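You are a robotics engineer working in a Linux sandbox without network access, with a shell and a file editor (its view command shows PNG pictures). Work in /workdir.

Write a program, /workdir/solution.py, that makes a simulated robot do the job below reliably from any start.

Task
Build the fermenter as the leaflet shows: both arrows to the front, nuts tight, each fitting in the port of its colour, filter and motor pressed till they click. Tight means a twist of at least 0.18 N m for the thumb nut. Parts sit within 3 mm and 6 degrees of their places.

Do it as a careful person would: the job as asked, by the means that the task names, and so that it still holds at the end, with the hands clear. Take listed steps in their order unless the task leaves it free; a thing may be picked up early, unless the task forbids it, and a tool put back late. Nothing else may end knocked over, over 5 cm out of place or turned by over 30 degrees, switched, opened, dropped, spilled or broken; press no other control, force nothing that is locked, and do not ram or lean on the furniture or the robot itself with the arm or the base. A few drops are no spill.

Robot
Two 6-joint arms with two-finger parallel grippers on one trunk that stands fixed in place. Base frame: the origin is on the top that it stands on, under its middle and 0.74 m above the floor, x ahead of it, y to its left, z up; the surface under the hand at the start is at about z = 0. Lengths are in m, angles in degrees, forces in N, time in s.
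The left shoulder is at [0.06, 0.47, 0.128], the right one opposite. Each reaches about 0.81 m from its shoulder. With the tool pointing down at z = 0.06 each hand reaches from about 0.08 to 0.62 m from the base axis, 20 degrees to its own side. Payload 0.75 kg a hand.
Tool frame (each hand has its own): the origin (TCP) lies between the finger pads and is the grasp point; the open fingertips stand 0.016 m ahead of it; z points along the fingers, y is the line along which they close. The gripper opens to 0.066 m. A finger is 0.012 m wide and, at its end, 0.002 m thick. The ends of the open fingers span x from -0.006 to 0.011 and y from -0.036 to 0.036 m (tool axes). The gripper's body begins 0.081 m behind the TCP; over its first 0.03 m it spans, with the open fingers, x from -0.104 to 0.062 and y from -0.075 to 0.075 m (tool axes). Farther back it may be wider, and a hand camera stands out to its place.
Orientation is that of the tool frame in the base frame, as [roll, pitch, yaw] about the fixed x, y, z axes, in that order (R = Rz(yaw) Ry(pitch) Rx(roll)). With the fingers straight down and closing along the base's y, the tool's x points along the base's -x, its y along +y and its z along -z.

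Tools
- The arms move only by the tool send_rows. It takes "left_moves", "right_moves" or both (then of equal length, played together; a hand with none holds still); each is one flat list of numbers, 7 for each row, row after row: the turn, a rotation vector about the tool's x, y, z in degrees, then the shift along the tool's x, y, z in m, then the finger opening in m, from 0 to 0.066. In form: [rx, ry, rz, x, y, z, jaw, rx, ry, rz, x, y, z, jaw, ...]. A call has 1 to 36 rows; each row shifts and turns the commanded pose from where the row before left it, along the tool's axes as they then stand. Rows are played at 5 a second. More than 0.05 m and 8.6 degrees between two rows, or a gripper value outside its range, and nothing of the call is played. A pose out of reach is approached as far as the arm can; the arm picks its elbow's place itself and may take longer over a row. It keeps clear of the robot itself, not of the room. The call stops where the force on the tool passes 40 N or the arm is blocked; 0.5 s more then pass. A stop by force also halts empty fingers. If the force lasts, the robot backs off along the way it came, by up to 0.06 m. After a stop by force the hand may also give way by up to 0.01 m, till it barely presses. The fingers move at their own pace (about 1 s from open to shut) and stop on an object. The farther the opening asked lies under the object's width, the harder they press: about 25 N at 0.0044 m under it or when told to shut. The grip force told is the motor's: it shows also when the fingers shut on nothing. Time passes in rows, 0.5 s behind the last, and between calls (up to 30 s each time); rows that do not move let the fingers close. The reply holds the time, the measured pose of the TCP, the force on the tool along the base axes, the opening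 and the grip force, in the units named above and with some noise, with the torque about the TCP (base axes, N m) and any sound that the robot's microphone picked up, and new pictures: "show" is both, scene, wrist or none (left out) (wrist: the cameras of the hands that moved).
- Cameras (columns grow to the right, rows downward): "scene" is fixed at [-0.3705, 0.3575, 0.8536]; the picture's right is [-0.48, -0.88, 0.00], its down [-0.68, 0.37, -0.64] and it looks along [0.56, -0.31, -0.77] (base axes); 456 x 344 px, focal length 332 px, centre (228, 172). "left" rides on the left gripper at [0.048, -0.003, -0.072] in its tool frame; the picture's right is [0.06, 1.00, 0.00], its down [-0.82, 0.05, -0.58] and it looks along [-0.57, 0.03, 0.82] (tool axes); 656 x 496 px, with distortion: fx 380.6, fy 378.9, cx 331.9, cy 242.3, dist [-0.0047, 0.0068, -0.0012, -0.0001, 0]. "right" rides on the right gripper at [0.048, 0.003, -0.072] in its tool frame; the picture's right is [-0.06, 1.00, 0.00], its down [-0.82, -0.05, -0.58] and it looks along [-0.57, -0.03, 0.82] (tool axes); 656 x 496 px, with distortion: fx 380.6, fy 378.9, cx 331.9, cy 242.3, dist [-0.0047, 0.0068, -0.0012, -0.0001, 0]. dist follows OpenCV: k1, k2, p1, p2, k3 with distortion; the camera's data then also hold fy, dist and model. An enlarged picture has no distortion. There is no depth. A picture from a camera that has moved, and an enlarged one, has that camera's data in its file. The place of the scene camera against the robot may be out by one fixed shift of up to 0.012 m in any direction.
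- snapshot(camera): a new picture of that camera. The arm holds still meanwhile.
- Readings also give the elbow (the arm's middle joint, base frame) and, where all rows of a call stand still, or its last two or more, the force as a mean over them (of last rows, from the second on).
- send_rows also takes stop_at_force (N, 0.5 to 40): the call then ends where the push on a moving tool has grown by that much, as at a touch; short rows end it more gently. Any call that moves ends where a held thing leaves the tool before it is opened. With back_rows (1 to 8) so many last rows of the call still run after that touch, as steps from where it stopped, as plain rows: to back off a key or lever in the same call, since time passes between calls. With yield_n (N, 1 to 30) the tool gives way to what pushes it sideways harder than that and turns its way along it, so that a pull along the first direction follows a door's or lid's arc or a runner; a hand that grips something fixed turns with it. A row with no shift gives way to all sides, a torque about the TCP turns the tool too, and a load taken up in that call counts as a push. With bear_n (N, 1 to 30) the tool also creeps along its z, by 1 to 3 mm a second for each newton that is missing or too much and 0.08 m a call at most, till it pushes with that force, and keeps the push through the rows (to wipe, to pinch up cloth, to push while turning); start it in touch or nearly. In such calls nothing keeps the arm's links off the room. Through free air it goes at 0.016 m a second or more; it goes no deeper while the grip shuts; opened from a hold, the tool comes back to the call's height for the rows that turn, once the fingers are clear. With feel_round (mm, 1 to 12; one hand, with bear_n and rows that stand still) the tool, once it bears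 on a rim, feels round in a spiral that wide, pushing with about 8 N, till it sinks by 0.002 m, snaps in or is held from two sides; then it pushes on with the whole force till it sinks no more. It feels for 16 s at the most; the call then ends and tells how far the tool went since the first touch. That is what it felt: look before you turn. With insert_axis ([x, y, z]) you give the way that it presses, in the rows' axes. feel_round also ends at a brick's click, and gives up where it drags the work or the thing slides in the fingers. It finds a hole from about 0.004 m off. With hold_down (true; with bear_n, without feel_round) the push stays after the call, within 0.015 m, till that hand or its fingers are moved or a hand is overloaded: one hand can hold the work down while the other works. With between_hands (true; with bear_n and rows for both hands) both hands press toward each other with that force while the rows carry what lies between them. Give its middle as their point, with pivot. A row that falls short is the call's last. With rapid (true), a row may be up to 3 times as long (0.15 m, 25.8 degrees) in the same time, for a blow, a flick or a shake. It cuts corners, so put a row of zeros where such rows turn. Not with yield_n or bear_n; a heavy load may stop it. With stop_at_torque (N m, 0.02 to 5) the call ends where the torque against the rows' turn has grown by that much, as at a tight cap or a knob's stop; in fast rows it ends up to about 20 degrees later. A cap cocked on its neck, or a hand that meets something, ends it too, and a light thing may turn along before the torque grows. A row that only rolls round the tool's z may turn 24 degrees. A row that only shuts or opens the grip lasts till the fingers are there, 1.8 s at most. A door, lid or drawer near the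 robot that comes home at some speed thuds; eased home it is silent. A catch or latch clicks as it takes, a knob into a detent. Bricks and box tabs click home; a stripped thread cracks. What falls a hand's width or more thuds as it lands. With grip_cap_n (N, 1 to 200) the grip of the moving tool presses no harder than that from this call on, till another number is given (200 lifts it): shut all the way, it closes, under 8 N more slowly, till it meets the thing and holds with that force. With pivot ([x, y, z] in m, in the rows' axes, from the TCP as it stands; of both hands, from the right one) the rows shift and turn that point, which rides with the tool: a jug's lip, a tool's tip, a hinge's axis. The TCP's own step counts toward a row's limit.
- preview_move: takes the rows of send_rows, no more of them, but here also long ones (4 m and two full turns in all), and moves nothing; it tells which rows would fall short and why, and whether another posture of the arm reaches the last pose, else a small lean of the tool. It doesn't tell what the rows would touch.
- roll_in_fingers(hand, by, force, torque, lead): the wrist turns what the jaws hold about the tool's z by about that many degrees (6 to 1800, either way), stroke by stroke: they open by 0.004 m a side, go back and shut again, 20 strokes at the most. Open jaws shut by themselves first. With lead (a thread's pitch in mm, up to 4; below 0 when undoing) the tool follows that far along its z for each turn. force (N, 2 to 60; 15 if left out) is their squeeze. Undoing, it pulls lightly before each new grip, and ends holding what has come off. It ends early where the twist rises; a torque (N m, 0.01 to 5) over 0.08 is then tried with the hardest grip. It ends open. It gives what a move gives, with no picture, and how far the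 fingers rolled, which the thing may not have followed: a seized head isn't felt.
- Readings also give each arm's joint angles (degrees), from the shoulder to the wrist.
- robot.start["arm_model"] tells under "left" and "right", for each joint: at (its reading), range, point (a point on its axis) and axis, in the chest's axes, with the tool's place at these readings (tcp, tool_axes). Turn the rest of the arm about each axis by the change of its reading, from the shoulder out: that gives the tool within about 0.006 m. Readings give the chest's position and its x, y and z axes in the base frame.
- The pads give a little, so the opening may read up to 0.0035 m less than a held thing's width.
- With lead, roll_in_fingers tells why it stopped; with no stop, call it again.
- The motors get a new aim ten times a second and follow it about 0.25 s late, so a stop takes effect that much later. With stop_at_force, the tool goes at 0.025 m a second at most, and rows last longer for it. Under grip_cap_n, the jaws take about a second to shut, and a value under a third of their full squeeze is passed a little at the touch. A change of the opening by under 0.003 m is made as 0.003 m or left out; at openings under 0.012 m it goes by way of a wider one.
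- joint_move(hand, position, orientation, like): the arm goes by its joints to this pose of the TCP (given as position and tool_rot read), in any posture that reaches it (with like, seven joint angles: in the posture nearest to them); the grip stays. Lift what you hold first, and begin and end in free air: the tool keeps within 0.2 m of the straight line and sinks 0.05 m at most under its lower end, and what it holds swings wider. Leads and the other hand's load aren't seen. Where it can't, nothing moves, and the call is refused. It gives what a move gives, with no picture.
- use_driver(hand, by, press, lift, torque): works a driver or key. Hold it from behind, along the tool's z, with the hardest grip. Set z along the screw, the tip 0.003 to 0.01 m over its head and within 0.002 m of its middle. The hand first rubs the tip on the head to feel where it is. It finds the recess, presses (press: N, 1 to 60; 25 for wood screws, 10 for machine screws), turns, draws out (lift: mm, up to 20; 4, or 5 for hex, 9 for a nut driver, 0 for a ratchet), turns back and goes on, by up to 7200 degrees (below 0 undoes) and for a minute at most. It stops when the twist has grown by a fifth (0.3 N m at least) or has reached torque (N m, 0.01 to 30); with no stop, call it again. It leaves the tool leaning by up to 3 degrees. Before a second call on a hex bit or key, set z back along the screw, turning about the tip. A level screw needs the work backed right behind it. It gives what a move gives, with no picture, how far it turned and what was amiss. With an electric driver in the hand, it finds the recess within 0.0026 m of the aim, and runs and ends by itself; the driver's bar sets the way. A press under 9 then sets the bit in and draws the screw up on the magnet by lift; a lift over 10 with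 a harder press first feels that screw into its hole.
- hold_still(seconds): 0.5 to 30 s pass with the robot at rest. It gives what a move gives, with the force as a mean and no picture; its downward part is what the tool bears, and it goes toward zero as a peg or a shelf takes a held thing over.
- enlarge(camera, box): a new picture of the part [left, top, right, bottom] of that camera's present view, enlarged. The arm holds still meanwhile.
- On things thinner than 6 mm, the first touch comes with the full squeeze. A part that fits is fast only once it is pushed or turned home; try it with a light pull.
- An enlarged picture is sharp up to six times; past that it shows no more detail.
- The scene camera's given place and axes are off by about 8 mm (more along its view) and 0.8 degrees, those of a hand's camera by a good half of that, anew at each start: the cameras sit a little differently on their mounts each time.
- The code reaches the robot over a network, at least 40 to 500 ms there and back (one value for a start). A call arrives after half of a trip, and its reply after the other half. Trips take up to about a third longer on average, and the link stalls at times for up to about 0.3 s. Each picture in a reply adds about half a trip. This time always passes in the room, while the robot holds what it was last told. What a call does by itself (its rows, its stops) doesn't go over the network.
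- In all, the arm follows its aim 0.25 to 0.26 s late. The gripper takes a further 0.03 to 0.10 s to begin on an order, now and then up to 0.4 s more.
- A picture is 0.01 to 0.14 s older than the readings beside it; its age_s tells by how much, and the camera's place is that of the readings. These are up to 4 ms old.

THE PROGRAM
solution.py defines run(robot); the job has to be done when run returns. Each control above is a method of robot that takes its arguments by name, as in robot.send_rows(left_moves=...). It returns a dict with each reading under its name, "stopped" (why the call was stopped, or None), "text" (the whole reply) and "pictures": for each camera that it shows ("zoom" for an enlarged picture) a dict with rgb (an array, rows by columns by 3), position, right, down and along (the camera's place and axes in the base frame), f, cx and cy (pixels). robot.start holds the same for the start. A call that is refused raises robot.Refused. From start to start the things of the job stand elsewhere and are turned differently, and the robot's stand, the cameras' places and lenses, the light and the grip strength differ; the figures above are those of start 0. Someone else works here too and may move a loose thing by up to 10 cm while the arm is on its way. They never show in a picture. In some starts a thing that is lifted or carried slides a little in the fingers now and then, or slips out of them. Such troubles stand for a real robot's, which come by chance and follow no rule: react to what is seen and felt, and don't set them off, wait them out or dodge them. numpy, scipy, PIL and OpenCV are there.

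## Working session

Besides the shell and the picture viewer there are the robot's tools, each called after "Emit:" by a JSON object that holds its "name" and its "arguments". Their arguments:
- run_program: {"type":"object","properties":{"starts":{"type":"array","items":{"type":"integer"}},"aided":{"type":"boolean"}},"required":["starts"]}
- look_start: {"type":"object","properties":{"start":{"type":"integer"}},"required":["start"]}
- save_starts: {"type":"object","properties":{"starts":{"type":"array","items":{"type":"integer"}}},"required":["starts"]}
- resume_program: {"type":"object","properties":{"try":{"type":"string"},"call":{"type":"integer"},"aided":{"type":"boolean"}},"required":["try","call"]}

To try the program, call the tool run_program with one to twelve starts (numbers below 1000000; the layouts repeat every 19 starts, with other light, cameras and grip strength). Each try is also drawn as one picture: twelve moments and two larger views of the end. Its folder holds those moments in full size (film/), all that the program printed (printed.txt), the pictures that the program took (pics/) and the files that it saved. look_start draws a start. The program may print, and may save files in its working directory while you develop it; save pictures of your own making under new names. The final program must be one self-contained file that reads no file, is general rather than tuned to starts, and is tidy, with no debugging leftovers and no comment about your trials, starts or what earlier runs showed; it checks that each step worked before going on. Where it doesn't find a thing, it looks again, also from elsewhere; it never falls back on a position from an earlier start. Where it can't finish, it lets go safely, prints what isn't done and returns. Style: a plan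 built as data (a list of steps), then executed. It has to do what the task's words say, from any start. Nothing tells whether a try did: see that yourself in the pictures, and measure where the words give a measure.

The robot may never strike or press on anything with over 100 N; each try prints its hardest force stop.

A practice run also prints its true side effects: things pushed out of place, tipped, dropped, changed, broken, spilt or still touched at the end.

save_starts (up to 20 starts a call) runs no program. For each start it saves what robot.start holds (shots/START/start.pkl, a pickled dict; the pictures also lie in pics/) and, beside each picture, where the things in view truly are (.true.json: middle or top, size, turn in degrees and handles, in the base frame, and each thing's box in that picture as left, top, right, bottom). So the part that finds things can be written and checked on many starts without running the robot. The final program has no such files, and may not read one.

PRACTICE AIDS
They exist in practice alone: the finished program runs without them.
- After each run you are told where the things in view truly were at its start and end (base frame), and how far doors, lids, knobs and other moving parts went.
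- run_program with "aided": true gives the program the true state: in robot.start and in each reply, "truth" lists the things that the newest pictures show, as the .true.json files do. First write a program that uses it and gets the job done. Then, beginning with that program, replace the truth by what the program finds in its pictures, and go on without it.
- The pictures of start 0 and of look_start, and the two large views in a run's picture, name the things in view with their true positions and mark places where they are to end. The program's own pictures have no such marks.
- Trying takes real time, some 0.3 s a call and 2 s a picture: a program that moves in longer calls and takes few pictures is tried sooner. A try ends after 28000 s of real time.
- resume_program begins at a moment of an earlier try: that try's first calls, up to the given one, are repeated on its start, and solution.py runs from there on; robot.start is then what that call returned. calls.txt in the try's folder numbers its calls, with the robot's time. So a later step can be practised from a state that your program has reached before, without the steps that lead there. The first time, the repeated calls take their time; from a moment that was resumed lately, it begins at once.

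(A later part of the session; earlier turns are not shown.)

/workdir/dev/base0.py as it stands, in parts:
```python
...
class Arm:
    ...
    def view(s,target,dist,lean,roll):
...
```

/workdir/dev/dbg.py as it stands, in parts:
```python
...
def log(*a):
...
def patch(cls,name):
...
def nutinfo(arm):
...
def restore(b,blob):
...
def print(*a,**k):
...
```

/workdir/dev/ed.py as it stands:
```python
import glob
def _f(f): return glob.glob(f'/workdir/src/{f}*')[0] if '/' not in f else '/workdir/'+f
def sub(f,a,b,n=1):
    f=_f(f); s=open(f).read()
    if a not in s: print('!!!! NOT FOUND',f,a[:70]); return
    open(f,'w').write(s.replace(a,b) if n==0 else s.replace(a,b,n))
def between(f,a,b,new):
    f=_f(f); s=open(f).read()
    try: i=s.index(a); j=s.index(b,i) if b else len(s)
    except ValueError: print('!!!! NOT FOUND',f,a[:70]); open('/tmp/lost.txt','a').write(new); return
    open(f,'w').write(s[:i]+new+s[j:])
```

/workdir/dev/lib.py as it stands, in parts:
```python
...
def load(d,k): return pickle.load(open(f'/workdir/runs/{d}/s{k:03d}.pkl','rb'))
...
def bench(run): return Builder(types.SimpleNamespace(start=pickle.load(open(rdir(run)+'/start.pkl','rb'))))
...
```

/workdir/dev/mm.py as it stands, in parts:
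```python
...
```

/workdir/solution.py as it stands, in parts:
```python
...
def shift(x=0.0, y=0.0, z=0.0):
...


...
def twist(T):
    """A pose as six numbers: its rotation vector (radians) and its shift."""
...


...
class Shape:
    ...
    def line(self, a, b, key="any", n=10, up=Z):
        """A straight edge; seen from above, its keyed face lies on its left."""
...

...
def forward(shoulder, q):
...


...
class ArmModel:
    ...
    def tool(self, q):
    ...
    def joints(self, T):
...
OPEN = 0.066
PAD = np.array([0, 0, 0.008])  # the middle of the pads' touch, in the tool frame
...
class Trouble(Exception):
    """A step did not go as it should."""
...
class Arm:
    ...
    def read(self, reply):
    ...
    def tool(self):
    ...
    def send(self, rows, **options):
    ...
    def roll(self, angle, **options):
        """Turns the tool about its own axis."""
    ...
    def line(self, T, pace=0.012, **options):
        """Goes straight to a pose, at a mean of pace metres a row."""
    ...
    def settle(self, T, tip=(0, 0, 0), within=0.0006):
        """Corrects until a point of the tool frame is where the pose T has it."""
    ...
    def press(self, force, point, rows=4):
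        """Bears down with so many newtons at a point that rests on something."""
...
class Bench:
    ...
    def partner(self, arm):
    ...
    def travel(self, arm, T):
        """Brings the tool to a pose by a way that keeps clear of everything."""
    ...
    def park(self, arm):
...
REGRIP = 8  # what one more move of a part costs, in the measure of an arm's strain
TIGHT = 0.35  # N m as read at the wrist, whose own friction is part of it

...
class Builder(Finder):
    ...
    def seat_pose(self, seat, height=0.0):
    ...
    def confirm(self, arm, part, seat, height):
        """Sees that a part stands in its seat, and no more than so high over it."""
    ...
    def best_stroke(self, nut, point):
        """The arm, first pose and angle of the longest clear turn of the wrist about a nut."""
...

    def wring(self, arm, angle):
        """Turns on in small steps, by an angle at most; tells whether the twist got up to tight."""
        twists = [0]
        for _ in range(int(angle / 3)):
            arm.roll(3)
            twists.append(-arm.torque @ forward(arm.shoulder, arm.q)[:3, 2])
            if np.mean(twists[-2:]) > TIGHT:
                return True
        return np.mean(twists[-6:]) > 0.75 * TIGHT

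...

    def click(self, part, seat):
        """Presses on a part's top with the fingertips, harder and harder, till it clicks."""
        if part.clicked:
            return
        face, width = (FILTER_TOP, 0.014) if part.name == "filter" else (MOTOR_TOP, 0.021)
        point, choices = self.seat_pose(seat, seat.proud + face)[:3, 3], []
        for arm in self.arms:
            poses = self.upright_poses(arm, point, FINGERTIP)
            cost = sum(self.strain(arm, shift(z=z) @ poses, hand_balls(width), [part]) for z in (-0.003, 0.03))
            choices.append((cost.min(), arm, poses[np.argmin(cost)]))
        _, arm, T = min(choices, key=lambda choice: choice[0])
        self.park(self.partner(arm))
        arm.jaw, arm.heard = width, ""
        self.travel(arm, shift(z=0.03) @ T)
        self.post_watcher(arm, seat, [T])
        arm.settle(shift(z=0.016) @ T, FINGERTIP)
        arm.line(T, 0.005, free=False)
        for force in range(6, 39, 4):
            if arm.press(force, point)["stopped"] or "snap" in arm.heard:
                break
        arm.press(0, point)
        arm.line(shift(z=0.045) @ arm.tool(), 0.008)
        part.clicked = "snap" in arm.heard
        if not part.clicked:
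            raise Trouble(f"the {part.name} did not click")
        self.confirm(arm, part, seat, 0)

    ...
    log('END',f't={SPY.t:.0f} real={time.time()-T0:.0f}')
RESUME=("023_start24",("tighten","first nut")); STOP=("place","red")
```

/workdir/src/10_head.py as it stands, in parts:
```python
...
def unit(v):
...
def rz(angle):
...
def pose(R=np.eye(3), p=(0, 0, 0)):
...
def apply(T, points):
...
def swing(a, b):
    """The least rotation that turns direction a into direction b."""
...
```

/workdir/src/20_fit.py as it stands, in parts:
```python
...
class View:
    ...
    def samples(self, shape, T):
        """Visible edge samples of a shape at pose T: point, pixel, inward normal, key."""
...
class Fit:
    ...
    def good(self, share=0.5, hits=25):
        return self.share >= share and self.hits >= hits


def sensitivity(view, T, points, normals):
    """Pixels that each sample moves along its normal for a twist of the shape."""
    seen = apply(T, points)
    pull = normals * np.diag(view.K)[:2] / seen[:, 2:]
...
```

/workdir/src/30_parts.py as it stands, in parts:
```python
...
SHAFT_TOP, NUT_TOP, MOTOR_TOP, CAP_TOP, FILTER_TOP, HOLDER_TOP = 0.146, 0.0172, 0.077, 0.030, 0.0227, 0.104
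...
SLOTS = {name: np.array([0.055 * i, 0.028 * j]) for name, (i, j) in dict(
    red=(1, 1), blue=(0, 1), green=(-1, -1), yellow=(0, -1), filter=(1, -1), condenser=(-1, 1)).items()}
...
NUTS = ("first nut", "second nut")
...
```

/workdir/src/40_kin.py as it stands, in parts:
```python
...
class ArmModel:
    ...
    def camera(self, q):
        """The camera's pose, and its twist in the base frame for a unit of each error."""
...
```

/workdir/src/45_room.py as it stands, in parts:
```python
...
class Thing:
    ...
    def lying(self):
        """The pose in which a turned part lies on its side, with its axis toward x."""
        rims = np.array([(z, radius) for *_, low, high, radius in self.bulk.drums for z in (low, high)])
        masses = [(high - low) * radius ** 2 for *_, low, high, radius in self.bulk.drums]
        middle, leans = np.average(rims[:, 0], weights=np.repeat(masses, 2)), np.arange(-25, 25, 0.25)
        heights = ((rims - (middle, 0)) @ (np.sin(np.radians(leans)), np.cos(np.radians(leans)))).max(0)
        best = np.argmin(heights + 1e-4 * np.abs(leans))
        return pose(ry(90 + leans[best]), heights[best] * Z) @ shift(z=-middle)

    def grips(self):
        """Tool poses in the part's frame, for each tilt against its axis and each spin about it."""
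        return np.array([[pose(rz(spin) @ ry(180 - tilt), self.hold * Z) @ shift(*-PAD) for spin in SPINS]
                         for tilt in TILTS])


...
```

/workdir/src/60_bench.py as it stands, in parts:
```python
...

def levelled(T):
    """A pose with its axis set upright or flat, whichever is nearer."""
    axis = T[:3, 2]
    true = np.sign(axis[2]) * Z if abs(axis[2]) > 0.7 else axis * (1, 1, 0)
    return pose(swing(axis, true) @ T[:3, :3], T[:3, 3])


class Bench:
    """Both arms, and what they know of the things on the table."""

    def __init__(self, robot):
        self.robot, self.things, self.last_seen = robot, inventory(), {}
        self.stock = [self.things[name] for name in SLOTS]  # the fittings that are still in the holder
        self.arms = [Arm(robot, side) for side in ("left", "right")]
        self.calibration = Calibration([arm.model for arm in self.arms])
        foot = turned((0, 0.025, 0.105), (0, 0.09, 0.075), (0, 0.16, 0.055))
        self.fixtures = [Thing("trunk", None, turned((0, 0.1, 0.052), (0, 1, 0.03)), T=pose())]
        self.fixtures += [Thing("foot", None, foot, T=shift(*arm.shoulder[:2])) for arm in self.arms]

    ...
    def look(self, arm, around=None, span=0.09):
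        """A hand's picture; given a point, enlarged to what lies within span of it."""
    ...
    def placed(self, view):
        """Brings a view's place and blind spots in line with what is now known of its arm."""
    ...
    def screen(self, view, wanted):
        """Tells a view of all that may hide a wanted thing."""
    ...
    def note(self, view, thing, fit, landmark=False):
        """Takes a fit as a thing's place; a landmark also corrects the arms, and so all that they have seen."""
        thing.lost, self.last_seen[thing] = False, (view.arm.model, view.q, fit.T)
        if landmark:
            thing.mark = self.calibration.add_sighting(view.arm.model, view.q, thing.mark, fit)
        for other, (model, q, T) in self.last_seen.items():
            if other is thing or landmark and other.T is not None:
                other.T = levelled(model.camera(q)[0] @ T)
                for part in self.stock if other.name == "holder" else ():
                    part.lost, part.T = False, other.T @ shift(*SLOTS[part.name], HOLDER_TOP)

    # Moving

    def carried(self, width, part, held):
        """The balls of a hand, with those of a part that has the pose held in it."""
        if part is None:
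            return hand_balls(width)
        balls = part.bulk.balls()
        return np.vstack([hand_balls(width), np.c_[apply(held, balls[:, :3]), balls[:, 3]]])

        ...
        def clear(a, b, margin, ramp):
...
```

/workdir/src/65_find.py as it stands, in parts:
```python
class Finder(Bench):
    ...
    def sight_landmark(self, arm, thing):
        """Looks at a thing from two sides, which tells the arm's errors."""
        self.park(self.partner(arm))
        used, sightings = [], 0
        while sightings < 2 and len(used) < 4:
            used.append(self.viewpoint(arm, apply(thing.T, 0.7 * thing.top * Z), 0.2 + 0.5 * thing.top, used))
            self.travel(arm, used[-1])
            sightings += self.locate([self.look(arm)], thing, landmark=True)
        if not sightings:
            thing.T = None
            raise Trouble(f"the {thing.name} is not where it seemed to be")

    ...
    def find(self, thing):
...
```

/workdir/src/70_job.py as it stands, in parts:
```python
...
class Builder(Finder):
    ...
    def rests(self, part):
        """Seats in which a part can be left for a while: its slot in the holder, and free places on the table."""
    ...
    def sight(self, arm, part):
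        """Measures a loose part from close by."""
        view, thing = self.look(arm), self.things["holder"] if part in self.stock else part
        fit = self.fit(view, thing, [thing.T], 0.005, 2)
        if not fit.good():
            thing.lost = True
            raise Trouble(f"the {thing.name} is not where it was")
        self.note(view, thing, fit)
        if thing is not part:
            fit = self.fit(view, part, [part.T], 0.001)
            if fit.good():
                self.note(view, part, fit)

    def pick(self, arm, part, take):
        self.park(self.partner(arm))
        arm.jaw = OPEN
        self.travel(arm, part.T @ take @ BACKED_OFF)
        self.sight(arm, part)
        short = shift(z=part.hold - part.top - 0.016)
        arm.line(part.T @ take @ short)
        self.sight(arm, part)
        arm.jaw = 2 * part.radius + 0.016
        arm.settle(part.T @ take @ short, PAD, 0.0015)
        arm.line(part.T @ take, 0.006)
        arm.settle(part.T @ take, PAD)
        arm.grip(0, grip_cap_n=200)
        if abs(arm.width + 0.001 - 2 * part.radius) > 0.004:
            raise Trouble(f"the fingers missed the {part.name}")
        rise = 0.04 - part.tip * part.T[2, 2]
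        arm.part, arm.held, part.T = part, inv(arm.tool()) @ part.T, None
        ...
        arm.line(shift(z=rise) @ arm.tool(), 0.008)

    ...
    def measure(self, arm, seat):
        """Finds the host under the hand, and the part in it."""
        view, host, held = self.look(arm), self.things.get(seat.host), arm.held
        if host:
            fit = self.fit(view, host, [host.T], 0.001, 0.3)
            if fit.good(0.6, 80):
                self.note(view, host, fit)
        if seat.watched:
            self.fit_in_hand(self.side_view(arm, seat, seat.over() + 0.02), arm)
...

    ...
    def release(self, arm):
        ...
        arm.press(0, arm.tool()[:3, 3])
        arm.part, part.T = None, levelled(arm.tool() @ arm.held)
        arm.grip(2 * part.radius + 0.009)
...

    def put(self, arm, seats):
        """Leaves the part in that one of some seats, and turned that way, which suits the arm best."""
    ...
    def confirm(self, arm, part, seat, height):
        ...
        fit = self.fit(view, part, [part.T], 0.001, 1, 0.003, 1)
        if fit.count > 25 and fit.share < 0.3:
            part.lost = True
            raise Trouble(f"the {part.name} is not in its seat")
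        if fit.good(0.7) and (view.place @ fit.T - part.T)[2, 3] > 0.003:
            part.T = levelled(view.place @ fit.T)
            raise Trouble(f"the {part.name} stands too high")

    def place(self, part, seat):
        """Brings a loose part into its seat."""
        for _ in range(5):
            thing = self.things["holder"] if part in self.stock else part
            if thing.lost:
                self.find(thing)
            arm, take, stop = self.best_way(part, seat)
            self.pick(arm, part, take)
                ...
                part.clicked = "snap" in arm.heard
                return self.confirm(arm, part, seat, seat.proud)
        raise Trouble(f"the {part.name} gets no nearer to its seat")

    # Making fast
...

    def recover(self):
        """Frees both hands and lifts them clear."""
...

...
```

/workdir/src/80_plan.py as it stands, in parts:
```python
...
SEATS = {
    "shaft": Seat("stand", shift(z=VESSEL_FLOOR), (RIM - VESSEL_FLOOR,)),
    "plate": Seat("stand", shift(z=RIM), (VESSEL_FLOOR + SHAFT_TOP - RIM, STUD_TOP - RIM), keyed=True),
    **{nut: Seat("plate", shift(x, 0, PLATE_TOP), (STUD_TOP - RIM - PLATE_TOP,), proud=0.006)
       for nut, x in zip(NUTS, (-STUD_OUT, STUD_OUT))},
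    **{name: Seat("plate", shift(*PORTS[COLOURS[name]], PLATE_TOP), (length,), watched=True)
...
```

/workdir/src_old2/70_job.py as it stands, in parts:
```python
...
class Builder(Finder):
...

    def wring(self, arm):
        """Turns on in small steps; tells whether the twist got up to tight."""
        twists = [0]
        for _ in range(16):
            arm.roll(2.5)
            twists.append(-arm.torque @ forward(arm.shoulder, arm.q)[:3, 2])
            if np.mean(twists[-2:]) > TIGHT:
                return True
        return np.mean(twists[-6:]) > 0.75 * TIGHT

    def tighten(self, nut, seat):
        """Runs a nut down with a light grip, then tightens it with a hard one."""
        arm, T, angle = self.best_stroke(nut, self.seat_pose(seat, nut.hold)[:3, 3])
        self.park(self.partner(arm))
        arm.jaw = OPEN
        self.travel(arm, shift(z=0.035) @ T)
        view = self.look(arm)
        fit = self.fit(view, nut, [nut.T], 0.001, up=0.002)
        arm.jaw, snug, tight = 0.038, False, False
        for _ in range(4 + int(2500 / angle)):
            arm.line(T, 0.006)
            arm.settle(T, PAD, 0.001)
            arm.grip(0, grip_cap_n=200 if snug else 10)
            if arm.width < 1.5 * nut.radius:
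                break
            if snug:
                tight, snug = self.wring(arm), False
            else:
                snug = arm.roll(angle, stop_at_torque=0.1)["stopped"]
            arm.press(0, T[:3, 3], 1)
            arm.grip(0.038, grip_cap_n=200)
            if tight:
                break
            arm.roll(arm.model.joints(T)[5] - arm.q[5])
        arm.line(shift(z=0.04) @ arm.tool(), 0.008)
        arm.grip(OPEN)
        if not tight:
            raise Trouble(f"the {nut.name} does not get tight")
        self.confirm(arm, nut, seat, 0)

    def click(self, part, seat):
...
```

```bash
cd /workdir && grep -v "^[0-9]* *fit" runs/024_start24/log.txt | head -75 | cut -c1-130 | tr -s ' ' | sed 's/plate \[0.168, 0.05., 0.155\] -90.0//'
```

```text
107 STEP tighten first nut t=208 real=0
111 roll 300 q5 148.0 tq 0.08 [ 0 -4 3] 0.0247 lag 0.2 nut 163.0 [13. -0. -1.] plate [0.167, 0.051, 0.155] -90.0
117 roll 300 q5 148.0 tq 0.05 [-1 1 -1] 0.0261 lag 0.3 nut -138.0 [12. 0. -2.] plate [0.167, 0.051, 0.155] -90.0
123 roll 300 q5 148.0 tq 0.08 [ 0 -5 0] 0.0247 lag 0.3 nut -62.0 [11. 1. -0.] plate [0.167, 0.051, 0.155] -90.0
129 roll 300 q5 147.7 tq 0.09 [0 0 0] 0.0263 lag 0.6 nut -4.0 [12. 0. 2.] plate [0.167, 0.051, 0.155] -90.0
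138 roll 300 q5 148.0 tq 0.08 [ 4 -10 2] 0.0247 lag 0.3 nut 73.0 [11. 1. 3.] 
145 roll 300 q5 148.1 tq 0.06 [-2 6 0] 0.0265 lag 0.4 nut 134.0 [12. -0. 3.] 
151 roll 300 q5 148.1 tq 0.04 [-1 2 -1] 0.0247 lag 0.3 nut -153.0 [12. 0. 4.] 
158 !! left ['stopped in row 8 (left hand): the torque grew by the amount asked; the commanded pose is now the measured one']
158 roll 300 q5 -6.3 tq -0.09 [-1 1 3] 0.0265 lag 0.0 nut 73.0 [12. 1. 5.] 
166 closed 0.0259 24.2
167 roll 3 q5 -149.9 tq 0.09 [ 2 -6 0] 0.0259 lag 1.2 nut 71.0 [12. -0. 5.] 
168 roll 3 q5 -147.1 tq 0.13 [ 2 -4 0] 0.0259 lag 1.4 nut 68.0 [12. -0. 5.] 
169 roll 3 q5 -144.3 tq 0.17 [ 1 -5 0] 0.0259 lag 1.6 nut 66.0 [12. -0. 5.] 
170 roll 3 q5 -141.4 tq 0.16 [ 1 -4 0] 0.0259 lag 1.8 nut 63.0 [12. -0. 5.] 
171 roll 3 q5 -138.6 tq 0.19 [ 1 -3 1] 0.0259 lag 2.0 nut 60.0 [12. -0. 4.] 
172 roll 3 q5 -135.7 tq 0.22 [ 1 -3 1] 0.0259 lag 2.0 nut 57.0 [12. -0. 5.] 
173 roll 3 q5 -132.7 tq 0.21 [ 1 -1 0] 0.0259 lag 2.0 nut 54.0 [12. -0. 4.] 
174 roll 3 q5 -129.8 tq 0.26 [ 0 -2 0] 0.0259 lag 2.2 nut 52.0 [12. -0. 5.] 
175 roll 3 q5 -126.9 tq 0.26 [-1 -1 0] 0.0259 lag 2.2 nut 51.0 [12. -0. 4.] 
176 roll 3 q5 -123.6 tq 0.23 [ 0 -3 0] 0.0261 lag 2.0 nut 49.0 [12. -0. 5.] 
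177 roll 3 q5 -120.8 tq 0.21 [ 2 -4 0] 0.0261 lag 2.1 nut 49.0 [12. -0. 4.] 
178 roll 3 q5 -117.7 tq 0.18 [ 2 -3 1] 0.0261 lag 2.0 nut 48.0 [12. -0. 5.] 
179 roll 3 q5 -114.4 tq 0.15 [ 1 -2 0] 0.0259 lag 1.7 nut 47.0 [12. -0. 4.] 
180 roll 3 q5 -111.1 tq 0.12 [ 0 -2 0] 0.0257 lag 1.4 nut 47.0 [12. -0. 4.] 
181 roll 3 q5 -107.1 tq -0.00 [ 1 -2 0] 0.0252 lag 0.5 nut 47.0 [12. -1. 4.] 
182 roll 3 q5 -104.6 tq -0.02 [ 2 -4 2] 0.0248 lag 0.9 nut 47.0 [11. -1. 4.] 
183 roll 3 q5 -101.8 tq 0.11 [ 1 -4 2] 0.0245 lag 1.2 nut 47.0 [11. -1. 4.] 
184 roll 3 q5 -99.3 tq 0.14 [ 1 -5 2] 0.0243 lag 1.7 nut 47.0 [11. -1. 4.] 
185 roll 3 q5 -96.9 tq 0.24 [ 1 -3 -1] 0.0241 lag 2.2 nut 46.0 [11. -1. 4.] 
186 roll 3 q5 -94.2 tq 0.28 [ 1 -3 0] 0.0241 lag 2.5 nut 45.0 [11. -1. 4.] 
187 roll 3 q5 -91.4 tq 0.31 [ 0 -3 -1] 0.0243 lag 2.8 nut 44.0 [11. -1. 4.] 
188 roll 3 q5 -88.8 tq 0.33 [ 0 -1 0] 0.0243 lag 3.1 nut 42.0 [11. -1. 4.] 
189 roll 3 q5 -85.3 tq 0.31 [0 0 0] 0.0245 lag 2.6 nut 41.0 [11. -1. 4.] 
190 roll 3 q5 -82.4 tq 0.33 [-1 1 0] 0.0247 lag 2.8 nut 40.0 [10. -1. 4.] 
191 roll 3 q5 -79.4 tq 0.25 [-1 -3 -1] 0.0248 lag 2.8 nut 39.0 [10. -1. 4.] 
192 roll 3 q5 -76.3 tq 0.26 [-1 -2 1] 0.025 lag 2.7 nut 38.0 [ 9. -1. 4.] 
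193 roll 3 q5 -73.2 tq 0.31 [-2 2 0] 0.025 lag 2.5 nut 37.0 [ 9. -1. 4.] 
194 roll 3 q5 -68.7 tq 0.07 [-2 4 -1] 0.0248 lag 1.0 nut 37.0 [ 8. -1. 5.] 
195 roll 3 q5 -66.2 tq 0.14 [-1 -2 4] 0.0247 lag 1.6 nut 37.0 [ 7. -0. 4.] 
196 roll 3 q5 -63.8 tq 0.24 [-1 -1 3] 0.0245 lag 2.1 nut 37.0 [7. 1. 4.] 
197 roll 3 q5 -60.1 tq 0.13 [-2 1 4] 0.0239 lag 1.4 nut 37.0 [6. 1. 4.] 
198 roll 3 q5 -57.5 tq 0.16 [-4 4 2] 0.0236 lag 1.9 nut 37.0 [6. 2. 4.] 
199 roll 3 q5 -54.7 tq 0.22 [-3 4 3] 0.0232 lag 2.1 nut 37.0 [5. 2. 4.] 
206 !! left ['stopped in row 3 (left hand): the held thing left the tool; the commanded pose is now the measured one']
206 roll 300 q5 -98.4 tq 0.06 [-4 4 0] 0.0124 lag 0.0 nut 38.0 [-3. -7. 6.] plate [0.17, 0.055, 0.155] -88.0
214 closed 0.0256 24.0
215 roll 3 q5 -149.2 tq 0.02 [-3 4 0] 0.0254 lag 0.5 nut 38.0 [12. -3. 6.] plate [0.17, 0.055, 0.155] -88.0
216 roll 3 q5 -146.2 tq 0.11 [-3 4 0] 0.025 lag 0.6 nut 38.0 [12. -4. 6.] plate [0.17, 0.055, 0.155] -88.0
217 roll 3 q5 -143.3 tq 0.02 [-3 3 -1] 0.0247 lag 0.7 nut 38.0 [11. -4. 6.] plate [0.17, 0.055, 0.155] -88.0
218 roll 3 q5 -140.3 tq 0.12 [-5 7 0] 0.0243 lag 0.7 nut 38.0 [11. -5. 6.] plate [0.17, 0.055, 0.155] -88.0
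219 roll 3 q5 -137.7 tq 0.12 [-3 4 0] 0.0243 lag 1.0 nut 38.0 [10. -5. 6.] plate [0.17, 0.055, 0.155] -88.0
220 roll 3 q5 -134.8 tq 0.14 [-2 3 0] 0.0241 lag 1.2 nut 38.0 [10. -5. 6.] plate [0.17, 0.055, 0.155] -88.0
221 roll 3 q5 -131.9 tq 0.19 [-2 1 0] 0.0241 lag 1.2 nut 38.0 [10. -5. 6.] plate [0.17, 0.055, 0.155] -88.0
222 roll 3 q5 -129.2 tq 0.20 [-2 1 0] 0.0241 lag 1.5 nut 38.0 [10. -5. 6.] plate [0.17, 0.055, 0.155] -88.0
223 roll 3 q5 -126.1 tq 0.24 [-2 -1 2] 0.0241 lag 1.5 nut 37.0 [10. -5. 6.] plate [0.17, 0.055, 0.155] -88.0
224 roll 3 q5 -121.9 tq 0.10 [-2 -1 1] 0.0238 lag 0.2 nut 37.0 [ 9. -6. 6.] plate [0.17, 0.055, 0.155] -88.0
225 roll 3 q5 -119.3 tq 0.08 [-3 4 0] 0.0236 lag 0.6 nut 37.0 [ 9. -6. 6.] plate [0.17, 0.055, 0.155] -88.0
226 roll 3 q5 -117.3 tq 0.19 [-6 5 1] 0.0232 lag 1.6 nut 37.0 [ 8. -6. 6.] plate [0.17, 0.055, 0.155] -88.0
227 roll 3 q5 -112.4 tq -0.02 [-4 1 0] 0.0212 lag -0.2 nut 37.0 [ 6. -7. 6.] plate [0.17, 0.055, 0.155] -88.0
228 roll 3 q5 -109.8 tq 0.02 [-6 4 0] 0.0205 lag 0.1 nut 37.0 [ 5. -7. 6.] plate [0.17, 0.055, 0.155] -88.0
229 roll 3 q5 -107.4 tq 0.09 [-5 2 0] 0.0202 lag 0.7 nut 37.0 [ 4. -7. 6.] plate [0.17, 0.055, 0.155] -88.0
230 roll 3 q5 -104.2 tq 0.05 [-6 3 0] 0.0196 lag 0.5 nut 37.0 [ 3. -7. 6.] plate [0.17, 0.055, 0.155] -88.0
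231 roll 3 q5 -101.9 tq 0.18 [-5 0 1] 0.0194 lag 1.2 nut 37.0 [ 2. -7. 6.] plate [0.17, 0.055, 0.155] -88.0
232 roll 3 q5 -98.6 tq 0.19 [-7 3 0] 0.0187 lag 0.9 nut 37.0 [ 1. -7. 6.] plate [0.17, 0.055, 0.155] -88.0
233 !! left ['stopped in row 2 (left hand): the held thing left the tool; the commanded pose is now the measured one']
233 roll 3 q5 -94.4 tq 0.01 [ 0 -1 2] 0.0 lag 0.0 nut 36.0 [ -4. -11. 6.] plate [0.171, 0.056, 0.155] -89.0
234 roll 3 q5 -91.7 tq 0.00 [0 1 0] 0.0 lag 0.3 nut 36.0 [ -4. -11. 6.] plate [0.171, 0.056, 0.155] -89.0
235 roll 3 q5 -88.6 tq 0.02 [ 2 -2 2] 0.0 lag 0.2 nut 36.0 [ -4. -11. 6.] plate [0.171, 0.056, 0.155] -89.0
236 roll 3 q5 -85.5 tq 0.01 [ 0 -2 2] 0.0 lag 0.2 nut 36.0 [ -4. -11. 6.] plate [0.171, 0.056, 0.155] -89.0
237 roll 3 q5 -82.6 tq 0.03 [ 1 -4 2] 0.0 lag 0.2 nut 36.0 [ -4. -11. 6.] plate [0.171, 0.056, 0.155] -89.0
238 roll 3 q5 -79.7 tq -0.03 [0 1 1] 0.0 lag 0.3 nut 36.0 [ -5. -11. 6.] plate [0.171, 0.056, 0.155] -89.0
239 roll 3 q5 -76.8 tq -0.04 [0 1 1] 0.0 lag 0.5 nut 36.0 [ -5. -11. 6.] plate [0.171, 0.056, 0.155] -89.0
240 roll 3 q5 -73.9 tq 0.01 [0 0 0] 0.0 lag 0.5 nut 36.0 [ -5. -11. 6.] plate [0.171, 0.056, 0.155] -89.0
241 roll 3 q5 -70.9 tq 0.05 [-1 2 -2] 0.0 lag 0.6 nut 36.0 [ -5. -11. 6.] plate [0.171, 0.056, 0.155] -89.0
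```

```bash
cd /workdir && for d in runs/02[0-3]*; do echo $d $(grep -h closed $d/log.txt | awk '{print $4}' | sort -n | tail -1); done | awk 'NF>1' | tr '\n' ';'; python - <<'E'
exec(open('/workdir/dev/ed.py').read())
sub('70','TIGHT = 0.35  # N m as read at the wrist, whose own friction is part of it','TIGHT = 0.27  # N m as read at the wrist: 0.18, with room for the friction and the noise in that reading')
between('70','    def wring(self','    def click(','''    def wring(self, arm):
        """Turns on in small steps till the nut is tight or the hand creeps off it; gives the greatest twist."""
        start, twists, greatest = arm.tool()[:3, 3], [0, 0], 0
        while len(twists) < 20 and greatest < TIGHT and norm(arm.tool()[:3, 3] - start) < 0.0025:
            arm.roll(3)
            twists.append(-arm.torque @ forward(arm.shoulder, arm.q)[:3, 2])
            greatest = max(greatest, np.mean(twists[-3:]))
        return greatest

    def tighten(self, nut, seat):
        """Runs a nut down with a light grip, then tightens it with a hard one."""
        arm, T, angle = self.best_stroke(nut, self.seat_pose(seat, nut.hold - 0.001)[:3, 3])
        self.park(self.partner(arm))
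        arm.jaw = OPEN
        self.travel(arm, shift(z=0.035) @ T)
        arm.jaw, snug, tight, twists = 0.038, False, False, [0]
        for _ in range(10 + int(2500 / angle)):
            grip = T @ shift(-0.0015, 0, 0.001) if snug else T
            arm.line(grip, 0.006)
            arm.settle(grip, PAD, 0.001)
            arm.grip(0, grip_cap_n=200 if snug else 12)
            if arm.width < 1.7 * nut.radius:
                break
            if snug:
                twists.append(self.wring(arm))
                snug = twists[-1] > 0.1 or max(twists) > 0.18
                tight = twists[-1] > TIGHT or sum(twist > 0.85 * TIGHT for twist in twists) > 2
            else:
                snug = arm.roll(angle, stop_at_torque=0.09)["stopped"]
            arm.press(0, T[:3, 3], 1)
            arm.grip(0.038, grip_cap_n=200)
            if tight:
                break
            arm.roll(arm.model.joints(T)[5] - arm.q[5])
        arm.line(shift(z=0.04) @ arm.tool(), 0.008)
        arm.grip(OPEN)
        if not tight:
            raise Trouble(f"the {nut.name} does not get tight")
        self.confirm(arm, nut, seat, 0)

''')
E
cat src/*.py dev/dbg.py > solution.py; cat >> solution.py <<'E'
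RESUME=("023_start24",("tighten","first nut")); STOP=("place","red")
@patch(Builder,'wring')
def _(old,self,arm):
    r=old(arm); a=[];c=[]
    for k in range(4):
        arm.send(np.zeros((1,6))); a.append(-arm.torque@forward(arm.shoulder,arm.q)[:3,2])
        arm.send(np.zeros((6,6))); c.append(-arm.torque@forward(arm.shoulder,arm.q)[:3,2])
    log('wrung',round(r,3),np.round(a,2),np.round(c,2),nutinfo(arm)); return r
E
```

```text
runs/020_start1 33.2;runs/022_start1 33.6;runs/022_start5 27.5;runs/023_start22 33.4;runs/023_start24 24.3;runs/023_start27 33.6;runs/023_start28 33.7;runs/023_start29 33.3;runs/023_start30 33.7;
```

Emit:
{"name": "resume_program", "arguments": {"try": "023_start24", "call": 107, "aided": true}}

```text
start 24: the program ran to its end; ended at 674 s after 301 calls; force stops 0; side effects: none; picture: runs/025_start24/film.png
truly, at the start (base frame, m): stirrer shaft middle [0.191, 0.284, 0.073], turned -65.0 degrees; head plate middle [0.018, 0.277, 0.017], turned -114.0 degrees; acidity probe middle [0.332, -0.281, 0.082], turned -72.0 degrees; oxygen probe middle [0.314, -0.229, 0.082], turned -72.0 degrees; temperature probe middle [0.261, -0.247, 0.084], turned -72.0 degrees; air pipe middle [0.244, -0.195, 0.079], turned -72.0 degrees; condenser middle [0.297, -0.177, 0.131], turned -72.0 degrees; thumb nut middle [0.184, 0.4, 0.009], turned 147.0 degrees; thumb nut middle [0.24, 0.378, 0.009], turned 77.0 degrees; air filter middle [0.278, -0.299, 0.122], turned 108.0 degrees; stirrer motor middle [0.095, -0.184, 0.018], turned 106.0 degrees; probe holder middle [0.288, -0.238, 0.057], turned -72.0 degrees; fermenter stand middle [0.168, 0.05, 0.079], turned -90.0 degrees; leaflet middle [0.452, 0.331, 0.133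], turned -76.0 degrees
truly, at the end (base frame, m): stirrer shaft middle [0.168, 0.051, 0.109], turned -95.0 degrees; head plate middle [0.167, 0.051, 0.155], turned -90.0 degrees; acidity probe middle [0.332, -0.281, 0.082], turned -72.0 degrees; oxygen probe middle [0.314, -0.229, 0.082], turned -72.0 degrees; temperature probe middle [0.261, -0.247, 0.084], turned -72.0 degrees; air pipe middle [0.244, -0.195, 0.079], turned -72.0 degrees; condenser middle [0.297, -0.177, 0.131], turned -72.0 degrees; thumb nut middle [0.168, -0.028, 0.155], turned 69.0 degrees; air filter middle [0.278, -0.299, 0.122], turned 108.0 degrees; stirrer motor middle [0.095, -0.184, 0.018], turned 106.0 degrees; fermenter stand middle [0.168, 0.05, 0.079], turned -90.0 degrees; probe holder middle [0.288, -0.238, 0.057], turned -72.0 degrees; leaflet middle [0.452, 0.331, 0.133], turned -76.0 degrees
```

```bash
cd /workdir && cat > dev/t2.py <<'E'
import sys,re,glob
for d in sorted(glob.glob(f'/workdir/runs/{sys.argv[1]}*')):
    print('==',d[-12:]); cur=''; last=None; lp=None
    for l in open(d+'/log.txt'):
        w=l.split()
        if len(w)<3: continue
        if w[1]=='STEP' and w[2]=='tighten': cur+='\n'+l.strip(); last=None
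        m=re.search(r'roll (\S+) q5 (\S+) tq (\S+) \[.*?\] (\S+) lag (\S+)(?: nut (\S+) \[(.*?)\] plate (.*))?',l)
        if m:
            y=float(m[6] or 0); dy=0 if last is None else (last-y+20)%360-20; last=y
            if m[8]!=lp: cur+=f' <{m[8]}>'.replace('0.','').replace(', 155',''); lp=m[8]
            if float(m[1])>10: cur+=f' R{dy:.0f}'
            else: cur+=f' {float(m[3])*100:.0f}/{dy:.0f}'+('c' if float(m[4])>0.0253 else '')
        if w[1]=='closed' and last is not None and 0.022<float(w[2])<0.027: cur+='\n  '+w[0]+':'
        if w[1] in('wrung','PRINT'): cur+=' '+' '.join(w[1:])[:70]
        if w[1]=='STEP' and w[2]!='tighten': last=None
    print(cur)
E
python dev/t2.py 025
```

```text
== /025_start24

107 STEP tighten first nut t=208 real=0 <[167, 051] -90> R0
  116: R301
  122: R284
  128: R301
  134: R285
  140: R301
  146: R283
  152: R150
  159: 19/2 22/2 24/3 26/3 33/3 wrung 0.28 [0.22 0.12 0.16 0.13] [0.14 0.11 0.09 0.09] nut 44.0 [14. 2
221 STEP tighten second nut t=401 real=235 R0
  234: 7/0c 4/3c 4/3c 5/3c 7/3c 6/3c 8/3c 5/3c 5/3c 5/3c 5/3c 4/2c 5/3c 3/4c 6/3c 8/2c 9/3c 4/3c wrung 0.077 [0.06 0.03 0.04 0.02] [0.05 0.05 0.06 0.05] nut -45.0 [12.
  266: R294
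  274: R297
  284: R299
  290: R286
  296: R299
  302: R286
  310: R171
  320: 12/2c 15/3c 12/3c 14/2c 13/3c 16/2c 10/1c 7/0c 4/0c 1/0 -7/0 wrung 0.142 [-0.01 -0.02 -0.03 -0.04] [-0.01 -0.04 -0.01 -0.04] nut 16
  348: 14/1c 13/3c 13/3c 15/3c 14/3c 12/3c 10/3c 12/4c 13/3c 9/3c 9/3 14/3 12/3 17/4 13/3 12/3 18/2 18/3 wrung 0.161 [0.11 0.09 0.07 0.11] [0.06 0.08 0.07 0.07] nut 113.0 [13.
  380: 17/3 13/3 22/3 20/3 17/3 21/3 16/3 22/3 23/3 20/3 23/2 25/3 24/3 30/3 28/3 wrung 0.271 [0.27 0.17 0.17 0.14] [0.17 0.16 0.14 0.12] nut 69.0 [11. 
```

```bash
cd /workdir && grep STEP runs/023_start29/log.txt | head -8; cat src/*.py dev/dbg.py > solution.py; cat >> solution.py <<'E'
RESUME=("023_start29",("tighten","first nut"))
PLAN=[("tighten","first nut"),("place","second nut"),("tighten","second nut"),("tighten","first nut"),("tighten","second nut")]
LEVELS=[0.12,0.42,0.42,0.45]
@patch(Builder,'tighten')
def _(old,self,*a):
    global TIGHT
    TIGHT=LEVELS[0]; r=old(*a); LEVELS.pop(0); return r
@patch(Builder,'wring')
def _(old,self,arm):
    r=old(arm); log('wrung',round(r,3),nutinfo(arm)[:10]); return r
E
```

```text
0 STEP survey None t=0 real=0
35 STEP place shaft t=105 real=123
62 STEP place plate t=155 real=168
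92 STEP place first nut t=205 real=224
114 STEP tighten first nut t=248 real=266
194 STEP place second nut t=411 real=461
220 STEP tighten second nut t=459 real=510
362 STEP stand_back None t=750 real=849
```

Emit:
{"name": "resume_program", "arguments": {"try": "023_start29", "call": 114, "aided": true}}

```text
start 29: the program ran to its end; ended at 782 s after 276 calls; force stops 0; side effects: none; picture: runs/026_start29/film.png
truly, at the start (base frame, m): stirrer shaft middle [0.249, 0.254, 0.073], turned -166.0 degrees; head plate middle [0.07, 0.265, 0.017], turned -94.0 degrees; acidity probe middle [0.347, -0.274, 0.082], turned -54.0 degrees; oxygen probe middle [0.315, -0.23, 0.082], turned -54.0 degrees; temperature probe middle [0.269, -0.263, 0.084], turned -54.0 degrees; air pipe middle [0.237, -0.219, 0.079], turned -54.0 degrees; condenser middle [0.282, -0.186, 0.131], turned -54.0 degrees; thumb nut middle [0.273, 0.41, 0.009], turned 63.0 degrees; thumb nut middle [0.216, 0.345, 0.009], turned 149.0 degrees; air filter middle [0.302, -0.307, 0.122], turned 126.0 degrees; stirrer motor middle [0.09, -0.189, 0.018], turned -3.0 degrees; probe holder middle [0.292, -0.246, 0.057], turned -54.0 degrees; leaflet middle [0.455, 0.292, 0.133], turned -90.0 degrees; fermenter stand middle [0.168, 0.05, 0.079], turned -90.0 degrees
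truly, at the end (base frame, m): stirrer shaft middle [0.168, 0.051, 0.109], turned 164.0 degrees; head plate middle [0.169, 0.051, 0.155], turned -91.0 degrees; acidity probe middle [0.347, -0.274, 0.082], turned -54.0 degrees; oxygen probe middle [0.315, -0.23, 0.082], turned -54.0 degrees; temperature probe middle [0.269, -0.263, 0.084], turned -54.0 degrees; air pipe middle [0.237, -0.219, 0.079], turned -54.0 degrees; condenser middle [0.282, -0.186, 0.131], turned -54.0 degrees; thumb nut middle [0.168, 0.128, 0.154], turned -42.0 degrees; thumb nut middle [0.168, -0.028, 0.155], turned 105.0 degrees; air filter middle [0.302, -0.307, 0.122], turned 126.0 degrees; stirrer motor middle [0.09, -0.189, 0.018], turned -3.0 degrees; fermenter stand middle [0.168, 0.05, 0.079], turned -90.0 degrees; probe holder middle [0.292, -0.246, 0.057], turned -54.0 degrees; leaflet middle [0.455, 0.292, 0.133], turned -90.0 degrees; reagent jar cap middle [0.548, 0.66, 0.098], turned -75.0 degrees; reagent jar middle [0.548, 0.66, 0.052], turned -75.0 degrees
The fermenter is built.
```

```bash
cd /workdir && python dev/t2.py 026
```

```text
== /026_start29

114 STEP tighten first nut t=248 real=0 <[168, 051] -90> R0
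  127: R302
  133: R283
  141: R314
  149: R300
  156: R286
  163: R300
  170: R120
  180: 18/2 14/3 12/3 wrung 0.144 nut -42.0
212 STEP tighten second nut t=449 real=222 R0
  225: R298
  232: R289
  239: R300
  245: R286
  253: R300
  266: R284
  277: <[169, 051] -90> R35
  285: <[169, 051] -91.0> 9/0c 10/3c 10/3c 9/3c 14/2c 14/3c 12/2c 8/0c 2/0 -2/0 -1/0 11/1 16/3 16/2 17/3 16/3 15/3 18/3 wrung 0.165 nut 151.0
  309: -3/-1 14/1 17/1 16/3 22/3 19/3 21/2 17/4 23/2 23/3 19/3 22/3 26/2 29/3 33/2 39/2 40/2 43/3 wrung 0.408 nut 110.0
  333: 13/0 32/0 41/0 51/2 54/2 wrung 0.49 nut 106.0
343 STEP tighten first nut t=690 real=532 R0
  355: -2/0 10/0 28/0 52/1 70/0 wrung 0.503 nut -42.0
365 STEP tighten second nut t=733 real=576 R0
  379: -8/0 7/0 22/0 42/0 52/0 56/1 wrung 0.498 nut 105.0 PRINT The fermenter is built.
```

```bash
cd /workdir && python - <<'E'
exec(open('/workdir/dev/ed.py').read())
sub('70','TIGHT = 0.27  # N m as read at the wrist: 0.18, with room for the friction and the noise in that reading',
 '''TIGHT = 0.24  # N m as read at the wrist: 0.18, with room for the friction and the noise in that reading
WELL_TIGHT = 0.36  # what is aimed at, if the fingers hold that long''')
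between('70','        """Turns on in small steps till','    def tighten(','''        """Turns on in small steps till the nut is well tight or the fingers slip; gives the greatest twist."""
        start, twists, greatest = arm.tool()[:3, 3], [0, 0], 0
        while len(twists) < 20 and np.mean(twists[-2:]) < WELL_TIGHT:
            arm.roll(3)
            twists.append(-arm.torque @ forward(arm.shoulder, arm.q)[:3, 2])
            greatest = max(greatest, np.mean(twists[-2:]))
            if norm(arm.tool()[:3, 3] - start) > 0.0025 or greatest > max(TIGHT, twists[-1] + 0.09):
                break
        return greatest

''')
sub('70','tight = twists[-1] > TIGHT or sum(twist > 0.85 * TIGHT for twist in twists) > 2','tight = twists[-1] > WELL_TIGHT or sum(twist > TIGHT for twist in twists) > 2')
sub('20','''        return self.share >= share and self.hits >= hits
''','''        return self.share >= share and self.hits >= hits

    def refuted(self):
        """Whether enough of the shape is in view to tell that it isn't there."""
        return self.count >= 20 and self.share < 0.3 or self.count >= 60 and self.share < 0.5
''')
sub('45','(high - low) * radius ** 2','(high - low) * radius')
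sub('45','''    def grips(self):''','''    def levelled(self, T):
        """A pose with its axis set to the nearest slope at which the thing can rest."""
        slope = min((1, -1, self.lying()[2, 2] if self.radius else 1), key=lambda slope: abs(slope - T[2, 2]))
        true = unit(T[:3, 2] * (1, 1, 0)) * np.sqrt(1 - slope ** 2) + slope * Z
        return pose(swing(T[:3, 2], true) @ T[:3, :3], T[:3, 3])

    def grips(self):''')
between('60','def levelled(T):','class Bench:','')
sub('60','''        self.arms = [Arm''','''        self.built = [self.things["stand"]]
        self.arms = [Arm''')
between('60','        for other, (model, q, T) in self.last_seen.items():','    # Moving','''        for other in self.last_seen if landmark else [thing]:
            model, q, T = self.last_seen[other]
            self.set_down(other, model.camera(q)[0] @ T)

    def set_down(self, thing, T):
        """Gives a thing a new place, and takes along what is joined to it."""
        before, thing.T = thing.T, thing.levelled(T)
        for part in set(self.built) - {thing} if thing in self.built else ():
            part.T = thing.T @ inv(before) @ part.T
        for part in self.stock if thing.name == "holder" else ():
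            part.lost, part.T = False, thing.T @ shift(*SLOTS[part.name], HOLDER_TOP)

    def check(self, view, thing, aside):
        """Measures a thing anew that should be within so many metres of its place."""
        fit = self.fit(view, thing, [thing.T], aside, 400 * aside)
        if not fit.good(0.7):
            wider = self.fit(view, thing, [pose(rz(yaw) @ thing.T[:3, :3], thing.T[:3, 3]) for yaw in range(-9, 10, 3)],
                             0.01, 3)
            fit = wider if wider.good(0.6) and wider.merit > 1.5 * fit.merit else fit
        if fit.refuted():
            thing.lost = True
            raise Trouble(f"the {thing.name} is not where it was")
        if fit.good(0.5, len(thing.shape.edges) / 6):
            self.note(view, thing, fit)

''')
between('70','        view, thing = self.look(arm), self.things["holder"] if','    def pick(','''        view = self.look(arm)
        self.check(view, self.things["holder"] if part in self.stock else part, 0.005)
        if part in self.stock:
            fit = self.fit(view, part, [part.T], 0.001)
            if fit.good():
                self.note(view, part, fit)

''')
sub('70','''        view, host, held = self.look(arm), self.things.get(seat.host), arm.held
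        if host:
            fit = self.fit(view, host, [host.T], 0.001, 0.3)
            if fit.good(0.6, 80):
                self.note(view, host, fit)
''','''        view, held = self.look(arm), arm.held
        if seat.host:
            self.check(view, self.things[seat.host], 0.001)
''')
sub('70','levelled(arm.tool() @ arm.held)','part.levelled(arm.tool() @ arm.held)')
sub('70','''        if fit.count > 25 and fit.share < 0.3:
            part.lost''','''        if fit.refuted():
            part.lost''')
sub('70','part.T = levelled(view.place @ fit.T)','part.T = part.levelled(view.place @ fit.T)')
sub('70','''            thing = self.things["holder"] if part in self.stock else part
            if thing.lost:
                self.find(thing)
''','')
sub('70','''                return self.confirm(arm, part, seat, seat.proud)
''','''                self.confirm(arm, part, seat, seat.proud)
                return self.built.append(part)
''')
sub('70','''        self.travel(arm, shift(z=0.035) @ T)
        arm.jaw, snug''','''        self.travel(arm, shift(z=0.035) @ T @ pose(rz(angle / 2)))
        self.check(self.look(arm), self.things[seat.host], 0.001)
        T = shift(*(self.seat_pose(seat)[:3, 3] - apply(T, PAD))[:2]) @ T
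        arm.roll(-angle / 2)
        arm.jaw, snug''')
between('70','    def recover(self):',None,'''    def free_hands(self):
        """Lays down what the hands hold, and lifts them clear."""
        for arm in self.arms:
            if arm.part:
                self.put(arm, self.rests(arm.part))
            elif arm.tool()[2, 3] < 0.25:
                arm.grip(arm.width + 0.012, grip_cap_n=200)
                arm.line(shift(z=0.05) @ arm.tool())

    def recover(self):
        self.free_hands()
        for thing in self.things.values():
            if thing.lost and thing.T is not None:
                self.find(thing)

    def stand_back(self):
        self.free_hands()
        for arm in self.arms:
            self.park(arm)
''')
sub('65','''        if not sightings:
            thing.T = None
''','''        if not sightings:
            thing.lost = True
''')
E
python - <<'E'
exec(open('/workdir/dev/lib.py').read())
# how much of the plate does the hand see from over a nut, for each roll?
b=bench('023_start22'); n,blob=pickle.load(open('/workdir/runs/023_start22/state/tighten_second nut.pkl','rb')); restore(b,blob)
for name in NUTS:
    nut=b.things[name]; arm,T,angle=b.best_stroke(nut,b.seat_pose(SEATS[name],0.012)[:3,3]); out=[]
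    for a in range(0,angle+1,30):
        v=arm.first_view; v.arm=arm; v.width=OPEN; v.q=arm.model.joints(shift(z=0.035)@T@pose(rz(a))); b.placed(v); b.screen(v,b.things['plate'])
        out.append((round(v.q[5]),len(v.samples(b.things['plate'].shape,inv(v.place)@b.things['plate'].T)[0])))
    print(name,arm.side,angle,out)
print({n:len(t.shape.edges) for n,t in b.things.items()})
E
```

```text
first nut left 300 [(-146, 52), (-116, 131), (-86, 147), (-56, 226), (-26, 199), (4, 321), (34, 350), (64, 246), (94, 252), (124, 166), (154, 153)]
second nut right 300 [(-147, 168), (-117, 0), (-87, 0), (-57, 220), (-27, 323), (3, 260), (33, 169), (63, 2), (93, 0), (123, 0), (153, 53)]
{'stand': 382, 'holder': 520, 'leaflet': 319, 'shaft': 142, 'plate': 464, 'motor': 144, 'first nut': 140, 'second nut': 140, 'red': 76, 'blue': 76, 'green': 76, 'yellow': 76, 'filter': 96, 'condenser': 68}
```

```bash
cd /workdir && grep -n "levelled(" src/*.py | grep -v "\.levelled\|def " ; cat src/*.py dev/dbg.py > solution.py; python -c "import solution"
```

```text
(no output)
```

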